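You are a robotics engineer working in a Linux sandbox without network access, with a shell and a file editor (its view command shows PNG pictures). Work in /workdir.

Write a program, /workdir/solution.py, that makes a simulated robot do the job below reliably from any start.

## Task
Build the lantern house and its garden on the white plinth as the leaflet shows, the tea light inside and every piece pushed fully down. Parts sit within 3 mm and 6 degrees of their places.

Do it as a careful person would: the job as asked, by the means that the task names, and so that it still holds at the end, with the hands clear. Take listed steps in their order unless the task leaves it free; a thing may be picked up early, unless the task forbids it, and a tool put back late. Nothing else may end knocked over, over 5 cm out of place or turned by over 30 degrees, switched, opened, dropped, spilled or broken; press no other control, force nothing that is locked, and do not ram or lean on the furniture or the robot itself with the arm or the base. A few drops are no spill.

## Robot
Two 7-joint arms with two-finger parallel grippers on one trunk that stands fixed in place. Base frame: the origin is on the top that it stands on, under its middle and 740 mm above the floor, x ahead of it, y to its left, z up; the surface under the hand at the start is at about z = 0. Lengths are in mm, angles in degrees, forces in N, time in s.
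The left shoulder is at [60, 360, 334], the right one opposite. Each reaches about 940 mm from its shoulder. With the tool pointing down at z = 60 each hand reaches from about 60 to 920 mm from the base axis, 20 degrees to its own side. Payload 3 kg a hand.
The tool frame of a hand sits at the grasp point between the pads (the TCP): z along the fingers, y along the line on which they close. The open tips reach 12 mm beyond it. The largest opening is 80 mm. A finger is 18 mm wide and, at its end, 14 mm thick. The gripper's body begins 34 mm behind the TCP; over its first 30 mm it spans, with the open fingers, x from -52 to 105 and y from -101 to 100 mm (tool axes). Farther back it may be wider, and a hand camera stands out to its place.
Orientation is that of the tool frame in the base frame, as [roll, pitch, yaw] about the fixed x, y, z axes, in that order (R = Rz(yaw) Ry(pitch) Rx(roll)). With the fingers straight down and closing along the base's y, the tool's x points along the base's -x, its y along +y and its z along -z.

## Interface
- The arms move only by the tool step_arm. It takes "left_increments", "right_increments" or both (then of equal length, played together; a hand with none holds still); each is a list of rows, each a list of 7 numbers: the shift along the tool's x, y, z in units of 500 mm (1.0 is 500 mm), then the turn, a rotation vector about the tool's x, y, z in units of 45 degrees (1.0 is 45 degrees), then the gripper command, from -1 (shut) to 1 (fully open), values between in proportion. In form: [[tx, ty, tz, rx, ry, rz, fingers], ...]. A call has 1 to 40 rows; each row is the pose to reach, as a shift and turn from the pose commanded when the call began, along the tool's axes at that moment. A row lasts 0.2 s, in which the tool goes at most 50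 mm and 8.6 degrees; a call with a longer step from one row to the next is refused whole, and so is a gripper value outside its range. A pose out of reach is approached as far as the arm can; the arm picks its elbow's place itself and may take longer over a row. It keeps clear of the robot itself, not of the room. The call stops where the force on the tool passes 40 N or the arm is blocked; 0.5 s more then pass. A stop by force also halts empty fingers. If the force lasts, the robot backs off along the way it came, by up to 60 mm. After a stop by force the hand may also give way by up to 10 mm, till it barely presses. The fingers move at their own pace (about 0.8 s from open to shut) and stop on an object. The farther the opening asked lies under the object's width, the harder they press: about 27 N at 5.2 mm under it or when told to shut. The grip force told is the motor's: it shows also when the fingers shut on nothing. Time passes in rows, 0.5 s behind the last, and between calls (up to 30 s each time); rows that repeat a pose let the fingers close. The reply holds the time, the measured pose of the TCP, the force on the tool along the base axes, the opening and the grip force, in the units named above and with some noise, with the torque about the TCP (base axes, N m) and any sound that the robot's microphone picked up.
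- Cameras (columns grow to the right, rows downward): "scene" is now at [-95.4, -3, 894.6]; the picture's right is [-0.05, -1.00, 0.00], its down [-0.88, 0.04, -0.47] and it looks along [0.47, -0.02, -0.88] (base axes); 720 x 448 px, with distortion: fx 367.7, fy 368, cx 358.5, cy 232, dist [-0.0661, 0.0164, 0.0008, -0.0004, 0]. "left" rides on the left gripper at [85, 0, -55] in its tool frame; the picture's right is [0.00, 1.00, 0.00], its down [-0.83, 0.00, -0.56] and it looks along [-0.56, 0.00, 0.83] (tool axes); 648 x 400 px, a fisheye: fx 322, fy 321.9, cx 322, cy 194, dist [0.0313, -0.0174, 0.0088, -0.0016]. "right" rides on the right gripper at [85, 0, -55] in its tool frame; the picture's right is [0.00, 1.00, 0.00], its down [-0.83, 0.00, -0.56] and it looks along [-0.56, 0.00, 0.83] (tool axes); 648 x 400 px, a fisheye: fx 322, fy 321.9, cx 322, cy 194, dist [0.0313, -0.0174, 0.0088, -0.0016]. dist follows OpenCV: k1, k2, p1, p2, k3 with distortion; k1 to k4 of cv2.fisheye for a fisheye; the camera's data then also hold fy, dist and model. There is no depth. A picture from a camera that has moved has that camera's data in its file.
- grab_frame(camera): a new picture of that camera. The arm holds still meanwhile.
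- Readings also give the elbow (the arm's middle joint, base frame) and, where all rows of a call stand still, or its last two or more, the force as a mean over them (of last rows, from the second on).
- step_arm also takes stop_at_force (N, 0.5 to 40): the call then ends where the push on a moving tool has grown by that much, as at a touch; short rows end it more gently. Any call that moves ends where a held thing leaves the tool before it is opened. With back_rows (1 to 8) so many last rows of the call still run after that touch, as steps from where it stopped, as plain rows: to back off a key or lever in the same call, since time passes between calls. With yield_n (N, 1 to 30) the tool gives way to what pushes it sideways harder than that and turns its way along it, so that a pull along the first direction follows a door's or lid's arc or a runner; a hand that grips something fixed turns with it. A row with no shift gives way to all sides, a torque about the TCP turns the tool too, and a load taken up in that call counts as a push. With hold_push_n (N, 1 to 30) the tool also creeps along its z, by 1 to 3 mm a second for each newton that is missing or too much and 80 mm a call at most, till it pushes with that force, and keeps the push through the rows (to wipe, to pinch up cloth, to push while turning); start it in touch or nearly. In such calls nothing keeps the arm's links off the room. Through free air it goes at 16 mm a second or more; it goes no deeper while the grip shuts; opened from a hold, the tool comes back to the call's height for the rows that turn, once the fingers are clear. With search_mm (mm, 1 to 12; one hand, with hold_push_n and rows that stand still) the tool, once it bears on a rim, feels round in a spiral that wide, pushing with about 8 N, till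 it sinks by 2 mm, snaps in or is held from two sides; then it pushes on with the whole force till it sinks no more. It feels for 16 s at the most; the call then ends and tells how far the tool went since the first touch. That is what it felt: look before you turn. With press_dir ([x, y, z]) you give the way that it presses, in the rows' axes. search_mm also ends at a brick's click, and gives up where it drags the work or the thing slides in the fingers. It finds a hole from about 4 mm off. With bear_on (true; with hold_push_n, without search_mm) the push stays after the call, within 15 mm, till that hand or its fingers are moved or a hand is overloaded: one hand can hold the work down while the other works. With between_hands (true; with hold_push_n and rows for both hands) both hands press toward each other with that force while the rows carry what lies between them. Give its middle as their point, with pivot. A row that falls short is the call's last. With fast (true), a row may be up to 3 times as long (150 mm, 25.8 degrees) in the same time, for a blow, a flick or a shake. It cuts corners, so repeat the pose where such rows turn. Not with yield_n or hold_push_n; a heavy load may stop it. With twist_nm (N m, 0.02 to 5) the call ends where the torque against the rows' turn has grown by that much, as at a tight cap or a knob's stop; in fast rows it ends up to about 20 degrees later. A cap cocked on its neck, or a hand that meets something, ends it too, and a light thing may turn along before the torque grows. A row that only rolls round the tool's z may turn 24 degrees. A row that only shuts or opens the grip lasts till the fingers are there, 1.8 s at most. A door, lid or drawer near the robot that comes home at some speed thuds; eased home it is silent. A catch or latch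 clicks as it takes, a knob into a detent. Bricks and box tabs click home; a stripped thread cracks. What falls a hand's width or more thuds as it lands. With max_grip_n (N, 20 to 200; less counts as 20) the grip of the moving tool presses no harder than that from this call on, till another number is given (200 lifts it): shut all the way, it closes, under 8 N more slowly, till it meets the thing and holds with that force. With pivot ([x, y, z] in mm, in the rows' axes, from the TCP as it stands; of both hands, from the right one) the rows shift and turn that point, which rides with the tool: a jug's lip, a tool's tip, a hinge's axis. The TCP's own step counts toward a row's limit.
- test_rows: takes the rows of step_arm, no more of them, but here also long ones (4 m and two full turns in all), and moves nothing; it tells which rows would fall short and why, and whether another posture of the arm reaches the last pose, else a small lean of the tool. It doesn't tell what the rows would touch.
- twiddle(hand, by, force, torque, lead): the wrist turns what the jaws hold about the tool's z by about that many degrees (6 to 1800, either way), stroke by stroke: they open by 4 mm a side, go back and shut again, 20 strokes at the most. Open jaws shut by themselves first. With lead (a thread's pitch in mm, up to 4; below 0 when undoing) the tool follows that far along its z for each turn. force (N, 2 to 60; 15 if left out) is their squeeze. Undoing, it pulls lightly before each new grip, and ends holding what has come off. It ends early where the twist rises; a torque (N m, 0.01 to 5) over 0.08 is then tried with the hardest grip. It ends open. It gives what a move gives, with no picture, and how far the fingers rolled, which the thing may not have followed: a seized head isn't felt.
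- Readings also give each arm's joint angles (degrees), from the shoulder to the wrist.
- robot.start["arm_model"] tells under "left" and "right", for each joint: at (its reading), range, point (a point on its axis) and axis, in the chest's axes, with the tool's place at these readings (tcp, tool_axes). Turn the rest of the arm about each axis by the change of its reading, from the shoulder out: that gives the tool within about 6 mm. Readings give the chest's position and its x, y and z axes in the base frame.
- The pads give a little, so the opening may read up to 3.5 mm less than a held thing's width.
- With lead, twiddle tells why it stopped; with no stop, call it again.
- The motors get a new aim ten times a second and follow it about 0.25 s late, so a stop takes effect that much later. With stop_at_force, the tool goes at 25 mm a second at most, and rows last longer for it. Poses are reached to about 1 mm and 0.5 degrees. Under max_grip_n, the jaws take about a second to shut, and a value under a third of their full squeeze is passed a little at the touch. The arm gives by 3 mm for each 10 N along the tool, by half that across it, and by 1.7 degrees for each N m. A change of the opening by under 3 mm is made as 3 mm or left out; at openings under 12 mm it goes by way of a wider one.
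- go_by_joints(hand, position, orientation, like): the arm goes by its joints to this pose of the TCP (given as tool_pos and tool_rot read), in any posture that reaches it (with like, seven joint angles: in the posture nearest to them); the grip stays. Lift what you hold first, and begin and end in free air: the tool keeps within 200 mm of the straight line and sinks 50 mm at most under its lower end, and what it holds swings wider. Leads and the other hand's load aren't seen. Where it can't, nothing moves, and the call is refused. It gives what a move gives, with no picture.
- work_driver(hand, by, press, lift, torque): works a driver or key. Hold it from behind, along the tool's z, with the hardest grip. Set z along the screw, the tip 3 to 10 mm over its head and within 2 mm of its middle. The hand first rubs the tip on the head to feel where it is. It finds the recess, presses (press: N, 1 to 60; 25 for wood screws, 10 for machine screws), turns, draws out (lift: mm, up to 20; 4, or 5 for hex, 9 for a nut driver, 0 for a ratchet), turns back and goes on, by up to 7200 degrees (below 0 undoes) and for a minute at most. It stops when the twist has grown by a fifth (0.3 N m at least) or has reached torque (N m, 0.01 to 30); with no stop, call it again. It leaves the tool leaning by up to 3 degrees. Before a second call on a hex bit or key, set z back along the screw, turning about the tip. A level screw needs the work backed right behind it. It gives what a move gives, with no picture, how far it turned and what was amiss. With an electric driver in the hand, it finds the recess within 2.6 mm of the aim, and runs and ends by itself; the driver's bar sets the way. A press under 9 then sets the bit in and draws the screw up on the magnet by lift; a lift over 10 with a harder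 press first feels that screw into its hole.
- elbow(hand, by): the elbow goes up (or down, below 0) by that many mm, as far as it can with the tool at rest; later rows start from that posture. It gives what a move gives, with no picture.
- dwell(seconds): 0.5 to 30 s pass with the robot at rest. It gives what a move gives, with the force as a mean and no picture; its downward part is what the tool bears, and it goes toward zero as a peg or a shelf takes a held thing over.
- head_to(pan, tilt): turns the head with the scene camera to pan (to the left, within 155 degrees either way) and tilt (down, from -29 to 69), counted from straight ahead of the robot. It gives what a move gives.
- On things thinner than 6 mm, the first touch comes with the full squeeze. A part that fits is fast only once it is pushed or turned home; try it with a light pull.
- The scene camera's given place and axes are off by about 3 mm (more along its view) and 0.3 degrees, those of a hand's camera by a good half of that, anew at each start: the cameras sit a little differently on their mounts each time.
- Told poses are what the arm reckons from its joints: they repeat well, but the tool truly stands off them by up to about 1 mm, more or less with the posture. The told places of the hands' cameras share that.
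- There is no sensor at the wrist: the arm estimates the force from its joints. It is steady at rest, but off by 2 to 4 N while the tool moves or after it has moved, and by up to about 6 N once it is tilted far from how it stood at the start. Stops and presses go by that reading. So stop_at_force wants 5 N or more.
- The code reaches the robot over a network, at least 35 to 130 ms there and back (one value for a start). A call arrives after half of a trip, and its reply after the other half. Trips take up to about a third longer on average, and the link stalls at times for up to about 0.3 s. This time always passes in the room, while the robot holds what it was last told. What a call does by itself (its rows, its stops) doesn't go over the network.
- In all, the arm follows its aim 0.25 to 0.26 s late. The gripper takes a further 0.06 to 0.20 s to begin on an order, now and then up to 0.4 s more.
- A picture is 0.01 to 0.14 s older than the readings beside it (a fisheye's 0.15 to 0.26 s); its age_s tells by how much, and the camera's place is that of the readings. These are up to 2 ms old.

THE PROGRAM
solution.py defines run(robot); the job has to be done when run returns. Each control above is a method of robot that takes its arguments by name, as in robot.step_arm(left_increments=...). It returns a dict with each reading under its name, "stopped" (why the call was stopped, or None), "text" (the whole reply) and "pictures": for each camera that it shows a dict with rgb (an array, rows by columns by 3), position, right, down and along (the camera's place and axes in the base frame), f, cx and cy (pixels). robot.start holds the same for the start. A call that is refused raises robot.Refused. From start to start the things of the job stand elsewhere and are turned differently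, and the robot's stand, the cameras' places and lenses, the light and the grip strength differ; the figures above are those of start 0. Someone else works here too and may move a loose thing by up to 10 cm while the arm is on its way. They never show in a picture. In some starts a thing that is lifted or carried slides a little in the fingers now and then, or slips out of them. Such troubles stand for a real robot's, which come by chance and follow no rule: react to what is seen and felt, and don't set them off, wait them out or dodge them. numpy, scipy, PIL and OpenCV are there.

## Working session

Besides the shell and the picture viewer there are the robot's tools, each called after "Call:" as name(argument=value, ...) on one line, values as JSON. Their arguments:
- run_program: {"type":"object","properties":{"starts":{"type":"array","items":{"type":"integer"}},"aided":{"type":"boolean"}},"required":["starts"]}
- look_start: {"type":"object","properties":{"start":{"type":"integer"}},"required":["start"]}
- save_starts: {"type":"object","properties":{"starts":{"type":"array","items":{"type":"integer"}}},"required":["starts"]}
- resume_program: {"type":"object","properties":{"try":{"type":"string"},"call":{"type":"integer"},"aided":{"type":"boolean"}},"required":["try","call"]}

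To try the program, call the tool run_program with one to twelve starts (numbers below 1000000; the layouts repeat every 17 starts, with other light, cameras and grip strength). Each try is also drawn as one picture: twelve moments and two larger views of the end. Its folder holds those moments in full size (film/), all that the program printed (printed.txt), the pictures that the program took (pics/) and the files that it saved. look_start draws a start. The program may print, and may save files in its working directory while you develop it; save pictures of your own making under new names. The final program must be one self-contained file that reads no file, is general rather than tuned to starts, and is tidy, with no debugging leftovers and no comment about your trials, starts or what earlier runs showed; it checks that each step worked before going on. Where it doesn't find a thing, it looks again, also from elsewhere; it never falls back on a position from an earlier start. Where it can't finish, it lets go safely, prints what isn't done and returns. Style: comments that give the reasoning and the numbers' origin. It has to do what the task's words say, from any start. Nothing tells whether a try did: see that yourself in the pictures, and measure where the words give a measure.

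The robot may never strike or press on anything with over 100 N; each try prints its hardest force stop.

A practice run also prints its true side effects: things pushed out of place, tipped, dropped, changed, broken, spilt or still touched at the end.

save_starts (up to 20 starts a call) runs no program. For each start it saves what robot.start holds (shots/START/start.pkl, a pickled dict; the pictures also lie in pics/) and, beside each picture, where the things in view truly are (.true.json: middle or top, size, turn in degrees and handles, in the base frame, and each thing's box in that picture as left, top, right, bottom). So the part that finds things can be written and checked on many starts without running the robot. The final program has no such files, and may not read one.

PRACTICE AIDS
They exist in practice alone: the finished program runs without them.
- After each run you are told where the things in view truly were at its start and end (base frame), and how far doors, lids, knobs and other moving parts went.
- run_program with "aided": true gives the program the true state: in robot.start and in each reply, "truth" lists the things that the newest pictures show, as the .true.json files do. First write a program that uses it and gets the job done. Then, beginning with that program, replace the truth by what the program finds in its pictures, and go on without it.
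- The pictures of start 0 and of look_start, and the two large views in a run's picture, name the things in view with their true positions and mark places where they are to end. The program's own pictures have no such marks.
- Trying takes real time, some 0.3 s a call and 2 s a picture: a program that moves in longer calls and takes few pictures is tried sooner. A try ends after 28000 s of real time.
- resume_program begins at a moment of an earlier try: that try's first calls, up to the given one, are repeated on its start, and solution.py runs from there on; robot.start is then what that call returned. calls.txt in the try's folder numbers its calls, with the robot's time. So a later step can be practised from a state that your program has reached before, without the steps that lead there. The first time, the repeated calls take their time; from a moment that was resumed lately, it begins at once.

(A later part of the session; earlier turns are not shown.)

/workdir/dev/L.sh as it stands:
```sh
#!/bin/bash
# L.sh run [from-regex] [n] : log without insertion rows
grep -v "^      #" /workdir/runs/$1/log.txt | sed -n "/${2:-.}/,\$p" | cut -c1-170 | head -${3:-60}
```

Call:
run_program(starts=[38,43,44,47,48,49,50,40,45,35,39,41], aided=true)

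```text
start 38: the program ran to its end; ended at 1229 s after 634 calls; force stops 0; side effects: none; picture: runs/031_start38/film.png
truly, at the start (base frame, mm): house plinth middle [247.0, -53.0, 11.0], turned 179.0 degrees; battery tea light middle [167.0, 158.0, 24.0], turned -115.0 degrees; door gable middle [389.0, 194.0, 62.0], turned -90.0 degrees; window gable middle [454.0, 194.0, 62.0], turned -90.0 degrees; side wall middle [259.0, 193.0, 36.0], turned -90.0 degrees; dark fir half middle [323.0, 323.0, 47.0], turned -90.0 degrees; pale fir half middle [390.0, -435.0, 48.0], turned -90.0 degrees; picket fence middle [260.0, -435.0, 28.0], turned -90.0 degrees; side wall middle [324.0, 193.0, 36.0], turned -90.0 degrees; dark fir half middle [388.0, 324.0, 47.0], turned -90.0 degrees; pale fir half middle [450.0, -435.0, 48.0], turned -90.0 degrees; picket fence middle [320.0, -435.0, 28.0], turned -90.0 degrees; house roof middle [390.0, -310.0, 41.0], turned -90.0 degrees; brick chimney middle [506.0, -429.0, 12.0], turned 111.0 degrees; wooden snowman middle [283.0, -223.0, 34.0], turned -120.0 degrees; house leaflet middle [580.0, -55.0, 133.0], turned -90.0 degrees
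truly, at the end (base frame, mm): house plinth middle [247.0, -53.0, 11.0], turned 179.0 degrees; door gable middle [248.0, -39.0, 60.0], turned 179.0 degrees; window gable middle [246.0, -111.0, 60.0], turned 179.0 degrees; side wall middle [207.0, -74.0, 46.0], turned 89.0 degrees; dark fir half middle [144.0, -90.0, 45.0], turned -1.0 degrees; pale fir half middle [144.0, -90.0, 58.0], turned 89.0 degrees; picket fence middle [201.0, 16.0, 26.0], turned -1.0 degrees; side wall middle [287.0, -75.0, 46.0], turned -91.0 degrees; dark fir half middle [348.0, -95.0, 45.0], turned -1.0 degrees; pale fir half middle [348.0, -95.0, 58.0], turned 89.0 degrees; picket fence middle [297.0, 14.0, 26.0], turned 179.0 degrees; house roof middle [247.0, -75.0, 103.0], turned -1.0 degrees; brick chimney middle [247.0, -75.0, 134.0], turned -1.0 degrees; wooden snowman middle [143.0, -15.0, 42.0], turned -150.0 degrees; parts board middle [331.0, -359.0, 10.0], turned -90.0 degrees
The lantern house and its garden are built.

start 43: the program ran to its end; ended at 1190 s after 639 calls; force stops 0; side effects: none; picture: runs/031_start43/film.png
truly, at the start (base frame, mm): house plinth middle [279.0, 100.0, 11.0], turned -145.0 degrees; battery tea light middle [245.0, 504.0, 27.0], turned -22.0 degrees; door gable middle [437.0, 397.0, 62.0], turned -99.0 degrees; window gable middle [501.0, 388.0, 62.0], turned -99.0 degrees; side wall middle [308.0, 417.0, 36.0], turned -99.0 degrees; dark fir half middle [392.0, 536.0, 47.0], turned -99.0 degrees; pale fir half middle [440.0, -285.0, 48.0], turned -90.0 degrees; picket fence middle [310.0, -285.0, 28.0], turned -90.0 degrees; side wall middle [372.0, 407.0, 36.0], turned -99.0 degrees; dark fir half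 middle [456.0, 526.0, 47.0], turned -99.0 degrees; pale fir half middle [500.0, -285.0, 48.0], turned -90.0 degrees; picket fence middle [370.0, -285.0, 28.0], turned -90.0 degrees; house roof middle [440.0, -160.0, 41.0], turned -90.0 degrees; brick chimney middle [356.0, -216.0, 30.0], turned -147.0 degrees; wooden snowman middle [295.0, -213.0, 21.0], turned 177.0 degrees; house leaflet middle [630.0, 95.0, 133.0], turned -90.0 degrees
truly, at the end (base frame, mm): house plinth middle [279.0, 101.0, 11.0], turned -145.0 degrees; door gable middle [271.0, 112.0, 60.0], turned -145.0 degrees; window gable middle [312.0, 53.0, 60.0], turned -145.0 degrees; side wall middle [259.0, 60.0, 46.0], turned -55.0 degrees; dark fir half middle [218.0, 9.0, 45.0], turned 35.0 degrees; pale fir half middle [218.0, 9.0, 58.0], turned -56.0 degrees; picket fence middle [201.0, 129.0, 26.0], turned 35.0 degrees; side wall middle [325.0, 105.0, 46.0], turned 125.0 degrees; dark fir half middle [386.0, 126.0, 45.0], turned -145.0 degrees; pale fir half middle [386.0, 126.0, 58.0], turned 125.0 degrees; picket fence middle [280.0, 184.0, 26.0], turned -145.0 degrees; house roof middle [292.0, 82.0, 103.0], turned -145.0 degrees; brick chimney middle [292.0, 82.0, 134.0], turned -145.0 degrees; wooden snowman middle [173.0, 69.0, 42.0], turned -177.0 degrees; parts board middle [385.0, 461.0, 10.0], turned -99.0 degrees
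the right arm finds no free way.
The lantern house and its garden are built.

start 44: the program ran to its end; ended at 1726 s after 857 calls; force stops 1, the hardest at 74 N; side effects: none; picture: runs/031_start44/film.png
truly, at the start (base frame, mm): house plinth middle [234.0, -103.0, 11.0], turned -86.0 degrees; battery tea light middle [167.0, 162.0, 24.0], turned 172.0 degrees; door gable middle [390.0, 145.0, 62.0], turned -90.0 degrees; window gable middle [455.0, 145.0, 62.0], turned -90.0 degrees; side wall middle [260.0, 145.0, 36.0], turned -90.0 degrees; dark fir half middle [325.0, 275.0, 47.0], turned -90.0 degrees; pale fir half middle [390.0, -485.0, 48.0], turned -90.0 degrees; picket fence middle [260.0, -485.0, 28.0], turned -90.0 degrees; side wall middle [325.0, 145.0, 36.0], turned -90.0 degrees; dark fir half middle [390.0, 275.0, 47.0], turned -90.0 degrees; pale fir half middle [450.0, -485.0, 48.0], turned -90.0 degrees; picket fence middle [320.0, -485.0, 28.0], turned -90.0 degrees; house roof middle [390.0, -360.0, 41.0], turned -90.0 degrees; brick chimney middle [505.0, -507.0, 12.0], turned -4.0 degrees; wooden snowman middle [301.0, -290.0, 42.0], turned 74.0 degrees; house leaflet middle [580.0, -105.0, 133.0], turned -90.0 degrees
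truly, at the end (base frame, mm): house plinth middle [234.0, -104.0, 11.0], turned -86.0 degrees; door gable middle [220.0, -105.0, 60.0], turned -87.0 degrees; window gable middle [292.0, -100.0, 60.0], turned -87.0 degrees; side wall middle [259.0, -142.0, 46.0], turned 4.0 degrees; dark fir half middle [281.0, -203.0, 45.0], turned 94.0 degrees; pale fir half middle [281.0, -203.0, 58.0], turned -175.0 degrees; picket fence middle [170.0, -156.0, 26.0], turned -86.0 degrees; side wall middle [254.0, -62.0, 46.0], turned -176.0 degrees; dark fir half middle [268.0, 1.0, 45.0], turned 93.0 degrees; pale fir half middle [268.0, 1.0, 58.0], turned 3.0 degrees; picket fence middle [163.0, -60.0, 26.0], turned 94.0 degrees; house roof middle [257.0, -102.0, 103.0], turned -86.0 degrees; brick chimney middle [257.0, -102.0, 134.0], turned -86.0 degrees; wooden snowman middle [206.0, -210.0, 42.0], turned 60.0 degrees; parts board middle [329.0, -410.0, 10.0], turned -90.0 degrees
the left arm did not arrive (stopped (left hand): the held thing left the
the picket fence has slipped out of the fingers.
the right arm finds no free way.
the right arm finds no free way.
the right arm finds no free way.
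The lantern house and its garden are built.

start 47: the program ran to its end; ended at 1550 s after 846 calls; force stops 0; side effects: none; picture: runs/031_start47/film.png
truly, at the start (base frame, mm): house plinth middle [246.0, -112.0, 11.0], turned -173.0 degrees; battery tea light middle [209.0, 236.0, 27.0], turned -177.0 degrees; door gable middle [390.0, 195.0, 62.0], turned -90.0 degrees; window gable middle [455.0, 195.0, 62.0], turned -90.0 degrees; side wall middle [260.0, 195.0, 36.0], turned -90.0 degrees; dark fir half middle [325.0, 325.0, 47.0], turned -90.0 degrees; pale fir half middle [403.0, -484.0, 48.0], turned -86.0 degrees; picket fence middle [273.0, -493.0, 28.0], turned -86.0 degrees; side wall middle [325.0, 195.0, 36.0], turned -90.0 degrees; dark fir half middle [390.0, 325.0, 47.0], turned -90.0 degrees; pale fir half middle [463.0, -480.0, 48.0], turned -86.0 degrees; picket fence middle [333.0, -489.0, 28.0], turned -86.0 degrees; house roof middle [370.0, -362.0, 41.0], turned -109.0 degrees; brick chimney middle [262.0, -393.0, 30.0], turned -86.0 degrees; wooden snowman middle [257.0, -329.0, 43.0], turned -86.0 degrees; house leaflet middle [580.0, -55.0, 133.0], turned -90.0 degrees
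truly, at the end (base frame, mm): house plinth middle [235.0, -70.0, 11.0], turned 172.0 degrees; door gable middle [237.0, -56.0, 60.0], turned 172.0 degrees; window gable middle [227.0, -127.0, 60.0], turned 172.0 degrees; side wall middle [193.0, -86.0, 46.0], turned 82.0 degrees; dark fir half middle [129.0, -95.0, 45.0], turned -8.0 degrees; pale fir half middle [129.0, -96.0, 58.0], turned 82.0 degrees; picket fence middle [197.0, 4.0, 26.0], turned -8.0 degrees; side wall middle [272.0, -97.0, 46.0], turned -98.0 degrees; dark fir half middle [331.0, -123.0, 45.0], turned -8.0 degrees; pale fir half middle [331.0, -123.0, 58.0], turned 82.0 degrees; picket fence middle [292.0, -9.0, 26.0], turned -8.0 degrees; house roof middle [232.0, -93.0, 103.0], turned -8.0 degrees; brick chimney middle [232.0, -93.0, 134.0], turned 172.0 degrees; wooden snowman middle [136.0, -21.0, 42.0], turned -152.0 degrees; parts board middle [338.0, -413.0, 10.0], turned -86.0 degrees
the roof has moved.
the pale fir half does not go in.
the right arm did not arrive (out of reach).
there is no free way for the hand.
The lantern house and its garden are built.

start 48: the program ran to its end; ended at 1036 s after 545 calls; force stops 0; side effects: none; picture: runs/031_start48/film.png
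truly, at the start (base frame, mm): house plinth middle [256.0, -65.0, 11.0], turned -16.0 degrees; battery tea light middle [152.0, 110.0, 19.0], turned 176.0 degrees; door gable middle [403.0, 257.0, 62.0], turned -90.0 degrees; window gable middle [468.0, 257.0, 62.0], turned -90.0 degrees; side wall middle [273.0, 258.0, 36.0], turned -90.0 degrees; dark fir half middle [339.0, 388.0, 47.0], turned -90.0 degrees; pale fir half middle [390.0, -435.0, 48.0], turned -90.0 degrees; picket fence middle [260.0, -435.0, 28.0], turned -90.0 degrees; side wall middle [338.0, 258.0, 36.0], turned -90.0 degrees; dark fir half middle [404.0, 387.0, 47.0], turned -90.0 degrees; pale fir half middle [450.0, -435.0, 48.0], turned -90.0 degrees; picket fence middle [320.0, -435.0, 28.0], turned -90.0 degrees; house roof middle [390.0, -285.0, 41.0], turned 31.0 degrees; brick chimney middle [327.0, -513.0, 12.0], turned 91.0 degrees; wooden snowman middle [258.0, -338.0, 21.0], turned 6.0 degrees; house leaflet middle [588.0, -61.0, 133.0], turned -89.0 degrees
truly, at the end (base frame, mm): house plinth middle [257.0, -65.0, 11.0], turned -16.0 degrees; door gable middle [253.0, -78.0, 60.0], turned 164.0 degrees; side wall middle [302.0, -54.0, 46.0], turned -106.0 degrees; dark fir half middle [366.0, -54.0, 45.0], turned -17.0 degrees; pale fir half middle [366.0, -54.0, 58.0], turned -106.0 degrees; picket fence middle [285.0, -143.0, 26.0], turned -16.0 degrees; side wall middle [224.0, -32.0, 46.0], turned -106.0 degrees; dark fir half middle [170.0, 2.0, 45.0], turned -16.0 degrees; pale fir half middle [170.0, 2.0, 58.0], turned -106.0 degrees; picket fence middle [193.0, -117.0, 26.0], turned -16.0 degrees; house roof middle [263.0, -44.0, 103.0], turned -16.0 degrees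; brick chimney middle [263.0, -44.0, 134.0], turned -16.0 degrees; wooden snowman middle [258.0, -338.0, 21.0], turned 6.0 degrees; parts board middle [330.0, -360.0, 10.0], turned -90.0 degrees; house leaflet middle [588.0, -61.0, 133.0], turned -89.0 degrees
the left arm finds no free way.
the left arm finds no free way.
the left arm finds no free way.
the left arm finds no free way.
the left arm finds no free way.
the left arm finds no free way.
Stopped, as the left arm finds no free way. Not done: snowman.

start 49: the program ran to its end; ended at 1283 s after 677 calls; force stops 0; side effects: none; picture: runs/031_start49/film.png
truly, at the start (base frame, mm): house plinth middle [296.0, 82.0, 11.0], turned -88.0 degrees; battery tea light middle [193.0, 426.0, 27.0], turned -35.0 degrees; door gable middle [390.0, 345.0, 62.0], turned -90.0 degrees; window gable middle [455.0, 345.0, 62.0], turned -90.0 degrees; side wall middle [260.0, 345.0, 36.0], turned -90.0 degrees; dark fir half middle [325.0, 475.0, 47.0], turned -90.0 degrees; pale fir half middle [390.0, -285.0, 48.0], turned -90.0 degrees; picket fence middle [260.0, -285.0, 28.0], turned -90.0 degrees; side wall middle [325.0, 345.0, 36.0], turned -90.0 degrees; dark fir half middle [390.0, 475.0, 47.0], turned -90.0 degrees; pale fir half middle [450.0, -285.0, 48.0], turned -90.0 degrees; picket fence middle [320.0, -285.0, 28.0], turned -90.0 degrees; house roof middle [390.0, -160.0, 41.0], turned -90.0 degrees; brick chimney middle [274.0, -198.0, 30.0], turned -114.0 degrees; wooden snowman middle [255.0, -120.0, 43.0], turned -90.0 degrees; house leaflet middle [580.0, 95.0, 133.0], turned -90.0 degrees
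truly, at the end (base frame, mm): house plinth middle [297.0, 82.0, 11.0], turned -87.0 degrees; door gable middle [283.0, 81.0, 60.0], turned -87.0 degrees; window gable middle [355.0, 85.0, 60.0], turned -87.0 degrees; side wall middle [321.0, 43.0, 46.0], turned 3.0 degrees; dark fir half middle [341.0, -18.0, 45.0], turned 92.0 degrees; pale fir half middle [341.0, -18.0, 58.0], turned 3.0 degrees; picket fence middle [231.0, 31.0, 26.0], turned 93.0 degrees; side wall middle [317.0, 123.0, 46.0], turned -177.0 degrees; dark fir half middle [332.0, 186.0, 45.0], turned -87.0 degrees; pale fir half middle [332.0, 186.0, 58.0], turned 3.0 degrees; picket fence middle [227.0, 127.0, 26.0], turned -87.0 degrees; house roof middle [319.0, 83.0, 103.0], turned -87.0 degrees; brick chimney middle [319.0, 83.0, 134.0], turned -87.0 degrees; wooden snowman middle [266.0, -24.0, 42.0], turned -87.0 degrees; parts board middle [330.0, 400.0, 10.0], turned -90.0 degrees
The lantern house and its garden are built.

start 50: the program ran to its end; ended at 1113 s after 602 calls; force stops 0; side effects: none; picture: runs/031_start50/film.png
truly, at the start (base frame, mm): house plinth middle [263.0, 27.0, 11.0], turned 15.0 degrees; battery tea light middle [215.0, 238.0, 23.0], turned 129.0 degrees; door gable middle [440.0, 245.0, 62.0], turned -90.0 degrees; window gable middle [505.0, 245.0, 62.0], turned -90.0 degrees; side wall middle [310.0, 245.0, 36.0], turned -90.0 degrees; dark fir half middle [375.0, 375.0, 47.0], turned -90.0 degrees; pale fir half middle [440.0, -385.0, 48.0], turned -90.0 degrees; picket fence middle [310.0, -385.0, 28.0], turned -90.0 degrees; side wall middle [375.0, 245.0, 36.0], turned -90.0 degrees; dark fir half middle [440.0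, 375.0, 47.0], turned -90.0 degrees; pale fir half middle [500.0, -385.0, 48.0], turned -90.0 degrees; picket fence middle [370.0, -385.0, 28.0], turned -90.0 degrees; house roof middle [449.0, -241.0, 41.0], turned -104.0 degrees; brick chimney middle [334.0, -464.0, 12.0], turned -93.0 degrees; wooden snowman middle [500.0, -505.0, 13.0], turned 180.0 degrees; house leaflet middle [630.0, -5.0, 133.0], turned -90.0 degrees
truly, at the end (base frame, mm): house plinth middle [263.0, 27.0, 11.0], turned 15.0 degrees; door gable middle [267.0, 14.0, 60.0], turned -165.0 degrees; side wall middle [296.0, 59.0, 46.0], turned -75.0 degrees; dark fir half middle [351.0, 92.0, 45.0], turned 14.0 degrees; pale fir half middle [351.0, 92.0, 58.0], turned -76.0 degrees; picket fence middle [327.0, -26.0, 26.0], turned -165.0 degrees; side wall middle [219.0, 38.0, 46.0], turned -75.0 degrees; dark fir half middle [154.0, 40.0, 45.0], turned 15.0 degrees; pale fir half middle [154.0, 40.0, 58.0], turned -75.0 degrees; picket fence middle [234.0, -51.0, 26.0], turned 15.0 degrees; house roof middle [258.0, 48.0, 103.0], turned -165.0 degrees; brick chimney middle [257.0, 49.0, 134.0], turned -165.0 degrees; wooden snowman middle [374.0, 20.0, 42.0], turned 68.0 degrees; parts board middle [380.0, -310.0, 10.0], turned -90.0 degrees; parts board middle [380.0, 300.0, 10.0], turned -90.0 degrees
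The lantern house and its garden are built.

start 40: the program ran to its end; ended at 1252 s after 668 calls; force stops 0; side effects: none; picture: runs/031_start40/film.png
truly, at the start (base frame, mm): house plinth middle [287.0, 27.0, 11.0], turned -167.0 degrees; battery tea light middle [215.0, 376.0, 27.0], turned 19.0 degrees; door gable middle [390.0, 295.0, 62.0], turned -90.0 degrees; window gable middle [455.0, 295.0, 62.0], turned -90.0 degrees; side wall middle [260.0, 295.0, 36.0], turned -90.0 degrees; dark fir half middle [325.0, 425.0, 47.0], turned -90.0 degrees; pale fir half middle [423.0, -389.0, 48.0], turned -87.0 degrees; picket fence middle [294.0, -396.0, 28.0], turned -87.0 degrees; side wall middle [325.0, 295.0, 36.0], turned -90.0 degrees; dark fir half middle [390.0, 425.0, 47.0], turned -90.0 degrees; pale fir half middle [483.0, -386.0, 48.0], turned -87.0 degrees; picket fence middle [353.0, -393.0, 28.0], turned -87.0 degrees; house roof middle [417.0, -265.0, 41.0], turned -87.0 degrees; brick chimney middle [313.0, -317.0, 30.0], turned -33.0 degrees; wooden snowman middle [280.0, -232.0, 43.0], turned -87.0 degrees; house leaflet middle [580.0, 45.0, 133.0], turned -90.0 degrees
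truly, at the end (base frame, mm): house plinth middle [287.0, 27.0, 11.0], turned -167.0 degrees; window gable middle [300.0, -29.0, 60.0], turned -167.0 degrees; side wall middle [253.0, -3.0, 46.0], turned -78.0 degrees; dark fir half middle [196.0, -34.0, 45.0], turned 13.0 degrees; pale fir half middle [196.0, -34.0, 58.0], turned -77.0 degrees; picket fence middle [226.0, 83.0, 26.0], turned 13.0 degrees; side wall middle [331.0, 14.0, 46.0], turned -77.0 degrees; dark fir half middle [396.0, 10.0, 45.0], turned -167.0 degrees; pale fir half middle [395.0, 10.0, 58.0], turned 103.0 degrees; picket fence middle [319.0, 104.0, 26.0], turned -168.0 degrees; house roof middle [292.0, 6.0, 103.0], turned -167.0 degrees; brick chimney middle [292.0, 5.0, 134.0], turned 13.0 degrees; wooden snowman middle [177.0, 39.0, 42.0], turned -67.0 degrees; parts board middle [328.0, 350.0, 10.0], turned -90.0 degrees; parts board middle [359.0, -318.0, 10.0], turned -87.0 degrees
the plinth has moved.
The lantern house and its garden are built.

start 45: the program ran to its end; ended at 1122 s after 607 calls; force stops 1, the hardest at 40 N; side effects: none; picture: runs/031_start45/film.png
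truly, at the start (base frame, mm): house plinth middle [303.0, 5.0, 11.0], turned -14.0 degrees; battery tea light middle [198.0, 242.0, 19.0], turned 166.0 degrees; door gable middle [440.0, 245.0, 62.0], turned -90.0 degrees; window gable middle [505.0, 245.0, 62.0], turned -90.0 degrees; side wall middle [310.0, 245.0, 36.0], turned -90.0 degrees; dark fir half middle [375.0, 375.0, 47.0], turned -90.0 degrees; pale fir half middle [440.0, -385.0, 48.0], turned -90.0 degrees; picket fence middle [310.0, -385.0, 28.0], turned -90.0 degrees; side wall middle [375.0, 245.0, 36.0], turned -90.0 degrees; dark fir half middle [440.0, 375.0, 47.0], turned -90.0 degrees; pale fir half middle [500.0, -385.0, 48.0], turned -90.0 degrees; picket fence middle [370.0, -385.0, 28.0], turned -90.0 degrees; house roof middle [406.0, -235.0, 41.0], turned -75.0 degrees; brick chimney middle [305.0, -285.0, 30.0], turned -90.0 degrees; wooden snowman middle [309.0, -175.0, 34.0], turned 159.0 degrees; parts board middle [380.0, 300.0, 10.0], turned -90.0 degrees
truly, at the end (base frame, mm): house plinth middle [303.0, 6.0, 11.0], turned -14.0 degrees; door gable middle [299.0, -8.0, 60.0], turned -15.0 degrees; window gable middle [317.0, 62.0, 60.0], turned -15.0 degrees; side wall middle [347.0, 17.0, 46.0], turned -104.0 degrees; dark fir half middle [412.0, 19.0, 45.0], turned -14.0 degrees; pale fir half middle [412.0, 19.0, 58.0], turned -104.0 degrees; picket fence middle [333.0, -72.0, 26.0], turned 166.0 degrees; side wall middle [270.0, 37.0, 46.0], turned -104.0 degrees; dark fir half middle [214.0, 69.0, 45.0], turned 166.0 degrees; pale fir half middle [214.0, 69.0, 58.0], turned -104.0 degrees; picket fence middle [240.0, -49.0, 26.0], turned -14.0 degrees; house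 roof middle [308.0, 27.0, 103.0], turned -14.0 degrees; brick chimney middle [308.0, 27.0, 134.0], turned 166.0 degrees; wooden snowman middle [396.0, -54.0, 42.0], turned 151.0 degrees; parts board middle [380.0, -310.0, 10.0], turned -90.0 degrees; parts board middle [381.0, 300.0, 10.0], turned -90.0 degrees
the chimney has moved.
The lantern house and its garden are built.

start 35: the program ran to its end; ended at 1230 s after 643 calls; force stops 0; side effects: none; picture: runs/031_start35/film.png
truly, at the start (base frame, mm): house plinth middle [293.0, -21.0, 11.0], turned 1.0 degrees; battery tea light middle [218.0, 243.0, 24.0], turned 114.0 degrees; door gable middle [440.0, 245.0, 62.0], turned -90.0 degrees; window gable middle [505.0, 245.0, 62.0], turned -90.0 degrees; side wall middle [310.0, 245.0, 36.0], turned -90.0 degrees; dark fir half middle [375.0, 375.0, 47.0], turned -90.0 degrees; pale fir half middle [440.0, -385.0, 48.0], turned -90.0 degrees; picket fence middle [310.0, -385.0, 28.0], turned -90.0 degrees; side wall middle [375.0, 245.0, 36.0], turned -90.0 degrees; dark fir half middle [440.0, 375.0, 47.0], turned -90.0 degrees; pale fir half middle [500.0, -385.0, 48.0], turned -90.0 degrees; picket fence middle [370.0, -385.0, 28.0], turned -90.0 degrees; house roof middle [440.0, -260.0, 41.0], turned -90.0 degrees; brick chimney middle [551.0, -341.0, 12.0], turned -122.0 degrees; wooden snowman middle [334.0, -150.0, 13.0], turned -21.0 degrees; house leaflet middle [630.0, -5.0, 133.0], turned -90.0 degrees
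truly, at the end (base frame, mm): house plinth middle [293.0, -21.0, 11.0], turned 1.0 degrees; door gable middle [294.0, -35.0, 60.0], turned -179.0 degrees; window gable middle [293.0, 37.0, 60.0], turned 1.0 degrees; side wall middle [333.0, 2.0, 46.0], turned -89.0 degrees; dark fir half middle [395.0, 21.0, 45.0], turned 1.0 degrees; pale fir half middle [395.0, 21.0, 58.0], turned -89.0 degrees; picket fence middle [343.0, -88.0, 26.0], turned -179.0 degrees; side wall middle [253.0, 0.0, 46.0], turned -89.0 degrees; dark fir half middle [191.0, 17.0, 45.0], turned 1.0 degrees; pale fir half middle [191.0, 17.0, 58.0], turned 91.0 degrees; picket fence middle [247.0, -90.0, 26.0], turned 2.0 degrees; house roof middle [293.0, 0.0, 103.0], turned 1.0 degrees; brick chimney middle [293.0, 0.0, 134.0], turned -179.0 degrees; wooden snowman middle [399.0, -54.0, 42.0], turned -177.0 degrees; parts board middle [380.0, -310.0, 10.0], turned -90.0 degrees; parts board middle [380.0, 300.0, 10.0], turned -90.0 degrees
there was no room to grip the chimney.
there was no room to grip the chimney.
The lantern house and its garden are built.

start 39: the program ran to its end; ended at 1112 s after 602 calls; force stops 0; side effects: none; picture: runs/031_start39/film.png
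truly, at the start (base frame, mm): house plinth middle [305.0, 58.0, 11.0], turned -161.0 degrees; battery tea light middle [228.0, 333.0, 24.0], turned 11.0 degrees; door gable middle [447.0, 352.0, 62.0], turned -86.0 degrees; window gable middle [512.0, 356.0, 62.0], turned -86.0 degrees; side wall middle [318.0, 343.0, 36.0], turned -86.0 degrees; dark fir half middle [374.0, 477.0, 47.0], turned -86.0 degrees; pale fir half middle [440.0, -335.0, 48.0], turned -90.0 degrees; picket fence middle [310.0, -335.0, 28.0], turned -90.0 degrees; side wall middle [383.0, 348.0, 36.0], turned -86.0 degrees; dark fir half middle [439.0, 482.0, 47.0], turned -86.0 degrees; pale fir half middle [500.0, -335.0, 48.0], turned -90.0 degrees; picket fence middle [370.0, -335.0, 28.0], turned -90.0 degrees; house roof middle [440.0, -210.0, 41.0], turned -90.0 degrees; brick chimney middle [305.0, -235.0, 30.0], turned -90.0 degrees; wooden snowman middle [354.0, -231.0, 42.0], turned -38.0 degrees; house leaflet middle [630.0, 45.0, 133.0], turned -90.0 degrees
truly, at the end (base frame, mm): house plinth middle [305.0, 58.0, 11.0], turned -161.0 degrees; door gable middle [301.0, 71.0, 60.0], turned -161.0 degrees; window gable middle [324.0, 3.0, 60.0], turned -161.0 degrees; side wall middle [275.0, 24.0, 46.0], turned -71.0 degrees; dark fir half middle [221.0, -13.0, 45.0], turned 19.0 degrees; pale fir half middle [221.0, -13.0, 58.0], turned -72.0 degrees; picket fence middle [238.0, 107.0, 26.0], turned 19.0 degrees; side wall middle [350.0, 50.0, 46.0], turned -71.0 degrees; dark fir half middle [415.0, 53.0, 45.0], turned -161.0 degrees; pale fir half middle [415.0, 53.0, 58.0], turned 109.0 degrees; picket fence middle [329.0, 137.0, 26.0], turned -161.0 degrees;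 house roof middle [312.0, 36.0, 103.0], turned 19.0 degrees; brick chimney middle [312.0, 36.0, 134.0], turned 19.0 degrees; wooden snowman middle [194.0, 58.0, 42.0], turned -171.0 degrees; parts board middle [383.0, 403.0, 10.0], turned -86.0 degrees; parts board middle [379.0, -260.0, 10.0], turned -90.0 degrees
The lantern house and its garden are built.

start 41: the program ran to its end; ended at 1069 s after 579 calls; force stops 0; side effects: none; picture: runs/031_start41/film.png
truly, at the start (base frame, mm): house plinth middle [277.0, -92.0, 11.0], turned 29.0 degrees; battery tea light middle [149.0, 199.0, 19.0], turned 12.0 degrees; door gable middle [474.0, 196.0, 62.0], turned -90.0 degrees; window gable middle [539.0, 196.0, 62.0], turned -90.0 degrees; side wall middle [344.0, 197.0, 36.0], turned -90.0 degrees; dark fir half middle [410.0, 327.0, 47.0], turned -90.0 degrees; pale fir half middle [440.0, -485.0, 48.0], turned -90.0 degrees; picket fence middle [310.0, -485.0, 28.0], turned -90.0 degrees; side wall middle [409.0, 197.0, 36.0], turned -90.0 degrees; dark fir half middle [475.0, 326.0, 47.0], turned -90.0 degrees; pale fir half middle [500.0, -485.0, 48.0], turned -90.0 degrees; picket fence middle [370.0, -485.0, 28.0], turned -90.0 degrees; house roof middle [449.0, -335.0, 41.0], turned -84.0 degrees; brick chimney middle [346.0, -422.0, 30.0], turned 117.0 degrees; wooden snowman middle [316.0, -276.0, 34.0], turned 126.0 degrees; house leaflet middle [630.0, -105.0, 133.0], turned -90.0 degrees
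truly, at the end (base frame, mm): house plinth middle [278.0, -92.0, 11.0], turned 29.0 degrees; door gable middle [285.0, -104.0, 60.0], turned -151.0 degrees; window gable middle [250.0, -41.0, 60.0], turned -152.0 degrees; side wall middle [303.0, -54.0, 46.0], turned -61.0 degrees; dark fir half middle [348.0, -8.0, 45.0], turned -151.0 degrees; pale fir half middle [348.0, -8.0, 58.0], turned 119.0 degrees; picket fence middle [353.0, -128.0, 26.0], turned 29.0 degrees; side wall middle [232.0, -92.0, 46.0], turned -61.0 degrees; dark fir half middle [169.0, -106.0, 45.0], turned 29.0 degrees; pale fir half middle [169.0, -107.0, 58.0], turned -61.0 degrees; picket fence middle [268.0, -175.0, 26.0], turned -151.0 degrees; house roof middle [268.0, -73.0, 103.0], turned -151.0 degrees; brick chimney middle [268.0, -73.0, 134.0], turned 29.0 degrees; wooden snowman middle [387.0, -73.0, 42.0], turned 128.0 degrees; parts board middle [379.0, -410.0, 10.0], turned -90.0 degrees
The lantern house and its garden are built.
```

```bash
cd /workdir; dev/L.sh 031_start48 "== .*snowman" 34 | grep -v "pass inf"; echo; dev/L.sh 031_start44 "== .*picket" 400 | grep -v "pass inf" | head -120
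```

```text
== #544 snowman t=1001.4 cpu=202
Trying again, as the left arm finds no free way.
== #544 snowman t=1001.4 cpu=207
Trying again, as the left arm finds no free way.
== #544 snowman t=1001.4 cpu=212
Trying again, as the left arm finds no free way.
== #544 snowman t=1001.4 cpu=216
Trying again, as the left arm finds no free way.
== #544 snowman t=1001.4 cpu=221
Trying again, as the left arm finds no free way.
== #544 snowman t=1001.4 cpu=225
Trying again, as the left arm finds no free way.
== #544 snowman t=1001.4 cpu=230
Trying again, as the left arm finds no free way.
== #544 snowman t=1001.4 cpu=234
Trying again, as the left arm finds no free way.
== #544 snowman t=1001.4 cpu=239
Trying again, as the left arm finds no free way.
== #544 snowman t=1001.4 cpu=244
Trying again, as the left arm finds no free way.
== #544 snowman t=1001.4 cpu=249
Stopped, as the left arm finds no free way. Not done: snowman.

== #578 picket fence t=1103.4 cpu=249
  locate picket fence [587] True [s0.80 c0.85 g0.44 e0.85] [-0.1  0.4  0.   0.  -0.   0.3] 0.5 TRUE d [-0.5  0.1 -0.1] tilt 0 dyaw 0.0
  plan 26.7 ('right', 4, 24, 6, 2) 6.7s
  locate picket fence [587, 593] True [s0.80 c0.84 g0.41 e0.83] [-0.1 -0.2  0.4  0.   0.   0. ] 0.4 TRUE d [-0.   0.4  0.1] tilt 0 dyaw 0.0
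  #596 take w 3.4 [s0.41 c0.82 g0.17 e0.81]
    #600 REFUSED go_by_joints: it found no way there; nothing moved
REFUSED right [ 48.7  22.3 -95.3 132.3   3.1 132.2   0. ] [ 70.9  -8.7 -80.1 137.8 -10.4 100.6 -35.9] [ -9.8 -40.7  -7.4 145.5  -5.   75.1   0.8]
    #605 REFUSED go_by_joints: it found no way there; nothing moved
REFUSED right [ 60.3 -25.5 -15.8 151.3 -88.2  20.7 -81.6] [  33.9  -14.3   27.4  159.4 -156.4  -25.1  -89.1] [ -9.8 -40.7  -7.4 145.5  -5.   75.1   0.8]
  hold picket fence [614, 615] [s0.62 c0.69 g0.49 e0.81] [-0.2 -0.8  0.6 -0.1  0.6  0. ] w 3.4 TRUE d [-0.3  0.3 -0.4] tilt 0 dyaw -0.5
  confirm picket fence [624, 625] True [s0.53 c0.62 g0.33 e0.85] [-0.1  0.1 -0.   0.  -0.  -0. ] 0.2 TRUE d [-0.5  0.7 -0. ] tilt 0 dyaw -0.4
== #627 picket fence t=1192.3 cpu=268
  locate picket fence [637] True [s0.80 c0.87 g0.39 e0.82] [ 0.1  0.4  0.1  0.  -0.   0.1] 0.4 TRUE d [-0.5  0.3  0.1] tilt 0 dyaw -0.1
  plan 12.1 ('right', 4, 24, 13, 2) 4.6s
  locate picket fence [637, 642] True [s0.80 c0.86 g0.37 e0.82] [-0.   0.3  0.2  0.  -0.  -0.2] 0.4 TRUE d [-0.6  1.3 -0.2] tilt 0 dyaw -0.2
  #645 take w 3.4 [s0.37 c0.85 g0.24 e0.82]
    #647 step_arm ['stopped in row 2 (right hand): the held thing left the tool; the commanded pose is now the measured one']
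Trying again, as the picket fence has slipped out of the fingers.
== #647 picket fence t=1234.9 cpu=281
  locate* picket fence [651, 655] True [s0.78 c0.83 g0.37 e0.87] [ 318.8 -485.    29.6] yaw 90 lean 0 TRUE d [-0.2 -0.   0.1] tilt 0 dyaw -0.0 [5.2 3.9 2.7] 1.9s
  locate picket fence [651, 655] True [s0.78 c0.82 g0.36 e0.87] [ 318.9 -485.    29.7] yaw 90 lean 0 TRUE d [-0.1  0.   0.2] tilt 0 dyaw -0.0 [5.2] 0.1s
  locate* picket fence [664, 667] True [s0.77 c0.83 g0.32 e0.83] [ 318.9 -484.5   29.7] yaw 90 lean 1 TRUE d [-0.1  0.5  0.2] tilt 0 dyaw 0.0 [4.9 3.5 2.9] 1.9s
  locate picket fence [664, 667] True [s0.77 c0.83 g0.33 e0.83] [ 318.9 -484.5   29.7] yaw 90 lean 1 TRUE d [-0.1  0.5  0.2] tilt 0 dyaw 0.0 [4.8] 0.1s
  plan 13.2 ('right', 4, 24, 13, 2) 4.2s
  locate picket fence [664, 667, 672] True [s0.77 c0.84 g0.33 e0.83] [ 318.6 -484.5   29.8] yaw 90 lean 0 TRUE d [-0.4  0.5  0.3] tilt 0 dyaw -0.1 [4.7] 0.2s
  #675 take w 3.4 [s0.32 c0.87 g0.24 e0.82]
  hold picket fence [686, 687] [s0.76 c0.64 g0.53 e0.80] [ 0.6 -0.6  0.6  0.1  1.8  0.2] w 3.4 TRUE d [-0.2 -0.2 -0.1] tilt 2 dyaw -0.7
    #690 step_arm ['stopped in row 4 (right hand): the force on the tool changed by as much as was asked; the commanded pose now l']
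  confirm picket fence [696, 697] None [s0.76 c0.21 g-0.00 e0.80] [-0.3 -0.2 -0.1 -0.  -0.   0.2] 0.4 TRUE d [-0.2  0.4  0.1] tilt 0 dyaw -0.4
  confirm picket fence [703] True [s0.71 c0.66 g0.36 e0.87] [-0.4 -0.1 -0.   0.  -0.   0.1] 0.4 TRUE d [-0.4  0.9  0. ] tilt 0 dyaw -0.3
== #703 snowman t=1341.4 cpu=307
  aim right True 5.1s
  aim right True 4.4s
  locate* snowman [713, 716] True [s0.88 c0.73 g0.32 e0.84] [ 278.5 -361.7   20.7] yaw -124 lean 94 TRUE d [ 0.5  0.3 -0.3] tilt 94 [4.8 4.7 4.7] 2.9s
  locate snowman [713, 716] True [s0.88 c0.73 g0.33 e0.83] [ 278.5 -361.7   20.8] yaw -123 lean 94 TRUE d [ 0.5  0.3 -0.2] tilt 94 [4.7] 0.2s
  pass 21.6 ('right', array([390., -80., 170.]), 12.6, 15) 0.7s
  pass 18.7 ('right', array([390.,   0., 300.]), 12.6, 15) 0.2s
  pass 17.4 ('right', array([ 390., -160.,  300.]), 12.6, 15) 0.2s
  pass 20.1 ('right', array([390., 160., 230.]), 12.6, 15) 0.3s
  pass 21.3 ('right', array([390.,  80., 230.]), 12.6, 15) 0.1s
  pass 23.0 ('right', array([390.,  80., 230.]), 12.6, 15) 0.1s
  pass 20.6 ('right', array([390., 160., 230.]), 12.6, 15) 0.4s
  pass 24.0 ('right', array([ 390., -160.,  230.]), 12.6, 15) 1.2s
  pass 18.1 ('right', array([390.,   0., 170.]), 12.6, 15) 0.5s
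  pass 16.0 ('right', array([390., -80., 170.]), 12.6, 15) 0.1s
  pass 19.5 ('right', array([ 320., -160.,  300.]), 12.6, 15) 0.1s
  plan 32.2 ('left', 26, 34, 115, 2) 18.5s
  locate snowman [713, 716, 723] True [s0.97 c0.80 g0.49 e0.78] [ 278.4 -361.5   21. ] yaw -125 lean 94 TRUE d [ 0.4  0.5 -0. ] tilt 94 [5.] 0.4s
  #726 take w 25.2 [s0.96 c0.90 g0.75 e0.72]
  pass 18.0 ('right', array([390.,   0., 170.]), 12.6, 15) 0.5s
    #729 REFUSED go_by_joints: it found no way there; nothing moved
REFUSED left [66.2 62.4  1.7 59.4 23.2 67.3 91.6] [-38.3  34.2 117.9 112.4 -94.8 102.7 -70.3] [ -9.4 -40.7  -7.6 145.4  -5.1  75.3   0.9]
  hold snowman [738, 739] [s0.94 c0.91 g0.57 e0.67] [-1.2  0.2 -0.   0.1 -4.  -0.2] w 25.2 TRUE d [-0.7  0.3  0.1] tilt 68
  #742 take w 12.4 [s0.96 c0.90 g0.75 e0.72]
Trying again, as the right arm finds no free way.
== #748 snowman t=1455.9 cpu=358
  hold snowman [760, 761] [s0.78 c0.84 g0.56 e0.75] [ 1.2  0.9 -0.8 -0.2  0.  -0.2] w 12.4 TRUE d [-1.1  1.3 -0. ] tilt 1
    #764 step_arm ['stopped in row 3 (right hand): the force on the tool changed by as much as was asked; the commanded pose now l']
    #766 step_arm ['the right tool went since the first touch: [1.9, 0.7, -1.3]']
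    #770 step_arm ['stopped in row 2 (right hand): the force on the tool changed by as much as was asked; the commanded pose now l']
    #774 step_arm ['stopped in row 3 (right hand): the force on the tool changed by as much as was asked; the commanded pose now l']
  hold snowman [780, 781] [s0.70 c0.84 g0.54 e0.75] [-0.9 -0.2 -1.3 -0.7  6.5 -1.6] w 12.6 TRUE d [-1.1  1.5  0.1] tilt 8
  slid
Trying again, as the right arm finds no free way.
== #783 snowman t=1542.6 cpu=378
Trying again, as the right arm finds no free way.
== #783 snowman t=1542.6 cpu=385
    #791 REFUSED go_by_joints: it found no way there; nothing moved
REFUSED right [ 26.9 -25.6 -11.6 157.1  70.9  24.1  25.1] [ 65.8 -10.9 -18.  169.  146.3 -28.   49.6] [ -9.7 -40.9  -7.5 145.7  -5.   74.9   0.9]
  hold snowman [798, 799] [s0.71 c0.79 g0.44 e0.74] [-0.4 -1.4 -0.2  0.4 -0.4  0.6] w 12.6 TRUE d [-1.   0.6 -0.3] tilt 2
    #802 step_arm ['stopped in row 3 (right hand): the force on the tool changed by as much as was asked; the commanded pose now l']
    #804 step_arm ['the right tool went since the first touch: [-1.2, 0.8, -0.8]']
    #808 step_arm ['stopped in row 3 (right hand): the force on the tool changed by as much as was asked; the commanded pose now l']
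    #812 step_arm ['stopped in row 3 (right hand): the force on the tool changed by as much as was asked; the commanded pose now l']
  hold snowman [818, 819] [s0.76 c0.80 g0.43 e0.70] [-2.3  0.3 -1.3  0.6 10.4  0.7] w 12.8 TRUE d [-0.3  0.1 -0.1] tilt 12
  slid
    #822 REFUSED go_by_joints: it found no way there; nothing moved
REFUSED right [ 19.   -3.6  35.2 159.1 158.1 -28.2  44.3] [-53.6  13.6 107.8 159.3 154.4 -29.1  44.5] [ -9.6 -40.8  -7.6 145.6  -5.1  74.9   1. ]
  hold snowman [828, 829] [s0.77 c0.79 g0.44 e0.70] [-0.8  0.1  0.8 -0.1  0.1 -0.1] w 12.8 TRUE d [-1.5 -0.  -0.2] tilt 1
    #832 step_arm ['stopped in row 3 (right hand): the force on the tool changed by as much as was asked; the commanded pose now l']
    #834 step_arm ['the right tool went since the first touch: [-1.0, -0.6, -9.9]', 'stopped in row 3 (right hand): it sank and bears again, or is held from two sides; th
  confirm snowman [840, 841] True [s0.75 c0.87 g0.52 e0.62] [-0.5  0.3 -0.  -0.  -0.  -0.1] 0.5 TRUE d [-0.2  0.4  0. ] tilt 0
  confirm side wall [847, 850, 853, 856] None [s0.21 c0.80 g0.63 e0.88] [ 0.  -0.  -0.  -0.   0.  -0.1] 0.0 TRUE d [-0.8  0.6  0. ] tilt 0 dyaw -0.4
  confirm side wall [847, 850, 853, 856] True [s0.48 c0.56 g0.40 e0.73] [ 0.4 -0.  -0.  -0.   0.  -0. ] 0.5 TRUE d [-0.4  0.4  0. ] tilt 0 dyaw -0.4
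  confirm door gable [847, 850, 853, 856] True [s0.46 c0.84 g0.76 e0.84] [ 0.1  0.1 -0.  -0.  -0.  -0.3] 0.2 TRUE d [-0.1  1.1  0. ] tilt 0 dyaw 0.3
  confirm window gable [847, 850, 853, 856] True [s0.64 c0.84 g0.81 e0.88] [ 0.2  0.1 -0.  -0.  -0.  -0.2] 0.2 TRUE d [-0.3  0.6  0. ] tilt 0 dyaw 0.4
  confirm dark fir half [847, 850, 853, 856] True [s0.66 c0.74 g0.60 e0.78] [-0.1  0.  -0.1 -0.  -0.   0.1] 0.2 TRUE d [-1.   0.9 -0.1] tilt 0 dyaw -0.3
  confirm dark fir half [847, 850, 853, 856] True [s0.59 c0.78 g0.60 e0.80] [-0.3  0.  -0.1 -0.   0.   0.1] 0.3 TRUE d [-0.8  0.8  0. ] tilt 0 dyaw 0.7
  confirm picket fence [847, 850, 853, 856] True [s0.63 c0.44 g0.06 e0.81] [-0.3  0.2 -0.  -0.  -0.  -0.1] 0.3 TRUE d [-0.9  1.2  0. ] tilt 0 dyaw -0.5
  confirm picket fence [847, 850, 853, 856] True [s0.65 c0.55 g0.16 e0.78] [-0.2 -0.1 -0.  -0.  -0.   0.2] 0.3 TRUE d [-0.3  0.9  0. ] tilt 0 dyaw -0.1
  confirm pale fir half [847, 850, 853, 856] True [s0.61 c0.71 g0.45 e0.89] [ 0.2  0.  -0.  -0.   0.   1.3] 0.2 TRUE d [-0.7  0.9  0. ] tilt 0 dyaw -0.1
  confirm pale fir half [847, 850, 853, 856] True [s0.75 c0.73 g0.39 e0.85] [ 0.2  0.5  0.   0.   0.  -0.6] 0.5 TRUE d [-0.6  0.9  0.1] tilt 0 dyaw 0.1
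  confirm roof [847, 850, 853, 856] True [s0.81 c0.94 g0.71 e0.76] [ 0.4 -0.1  0.2 -0.  -0.  -0.1] 0.5 TRUE d [-0.8  0.4  0.7] tilt 0 dyaw -0.5
  confirm snowman [847, 850, 853, 856] True [s0.82 c0.79 g0.28 e0.70] [-0.5 -0.1 -0.2 -0.  -0.   0.1] 0.6 TRUE d [-0.7  0.7 -0.1] tilt 0
  confirm chimney [847, 850, 853, 856] True [s0.80 c0.91 g0.66 e0.81] [ 0.6 -0.2  0.1 -0.   0.  -0.4] 0.6 TRUE d [-0.7  0.4  0.1] tilt 0 dyaw -0.8
  locate tea light [847, 850, 853, 856] False [s0.00 c0.00 g0.00 e0.00] [ 255.7 -101.5   37. ] yaw 0 lean 0 TRUE d [-0.3 -0.5  0. ] tilt 0 [0. 0.] 0.7s
  confirm tea light [847, 850, 853, 856] None [s0.00 c0.00 g0.00 e0.00] [-0.  0. -0. -0. -0.  0.] 0.0 TRUE d [-0.3 -0.5  0. ] tilt 0
The lantern house and its garden are built.
```

```bash
cd /workdir; grep -n -i "40 N\|force on the tool pass\|blocked\|did not arrive\|held thing left\|sound\|heard" runs/031_start{44,45,47}/log.txt | cut -c1-230; grep -n "stopped" runs/031_start{44,45}/log.txt | grep -v "as much as was asked\|it sank" | cut -c1-220
```

```text
runs/031_start44/log.txt:63:    #180 step_arm ['stopped in row 3 (right hand): the force on the tool passed its limit at 74 N (the readings are from after the']
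runs/031_start44/log.txt:86:    #246 go_by_joints ['stopped (left hand): the held thing left the tool; the commanded pose is now the measured one']
runs/031_start44/log.txt:87:Trying again, as the left arm did not arrive (stopped (left hand): the held thing left the tool; the commanded pose is now the measured one).
runs/031_start44/log.txt:227:    #647 step_arm ['stopped in row 2 (right hand): the held thing left the tool; the commanded pose is now the measured one']
runs/031_start45/log.txt:17:    #47 step_arm ['stopped in row 8 (right hand): the force on the tool passed its limit at 40 N (the readings are from after the']
runs/031_start47/log.txt:241:    #538 step_arm ["stopped in row 1 (right hand): the arm was blocked (arm near the robot's body); the commanded pose is now the "]
runs/031_start47/log.txt:243:    #539 step_arm ["stopped in row 2 (right hand): the arm was blocked (arm near the robot's body); the commanded pose is now the "]
runs/031_start47/log.txt:246:    #541 step_arm ["stopped in row 2 (right hand): the arm was blocked (arm near the robot's body); the commanded pose is now the "]
runs/031_start47/log.txt:286:Trying again, as the right arm did not arrive (out of reach).
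runs/031_start47/log.txt:318:    #661 step_arm ["right hand out of reach, approached as far as the arm can: row 1, 2, 3 (row 1: the arm would meet the robot's ", "stopped in row 3 (right hand): the arm was blocked (arm near the ro
runs/031_start47/log.txt:321:    #663 step_arm ['stopped in row 6 (right hand): the arm was blocked; the commanded pose is now the measured one']
runs/031_start44/log.txt:63:    #180 step_arm ['stopped in row 3 (right hand): the force on the tool passed its limit at 74 N (the readings are from after the']
runs/031_start44/log.txt:86:    #246 go_by_joints ['stopped (left hand): the held thing left the tool; the commanded pose is now the measured one']
runs/031_start44/log.txt:87:Trying again, as the left arm did not arrive (stopped (left hand): the held thing left the tool; the commanded pose is now the measured one).
runs/031_start44/log.txt:227:    #647 step_arm ['stopped in row 2 (right hand): the held thing left the tool; the commanded pose is now the measured one']
runs/031_start45/log.txt:17:    #47 step_arm ['stopped in row 8 (right hand): the force on the tool passed its limit at 40 N (the readings are from after the']
```

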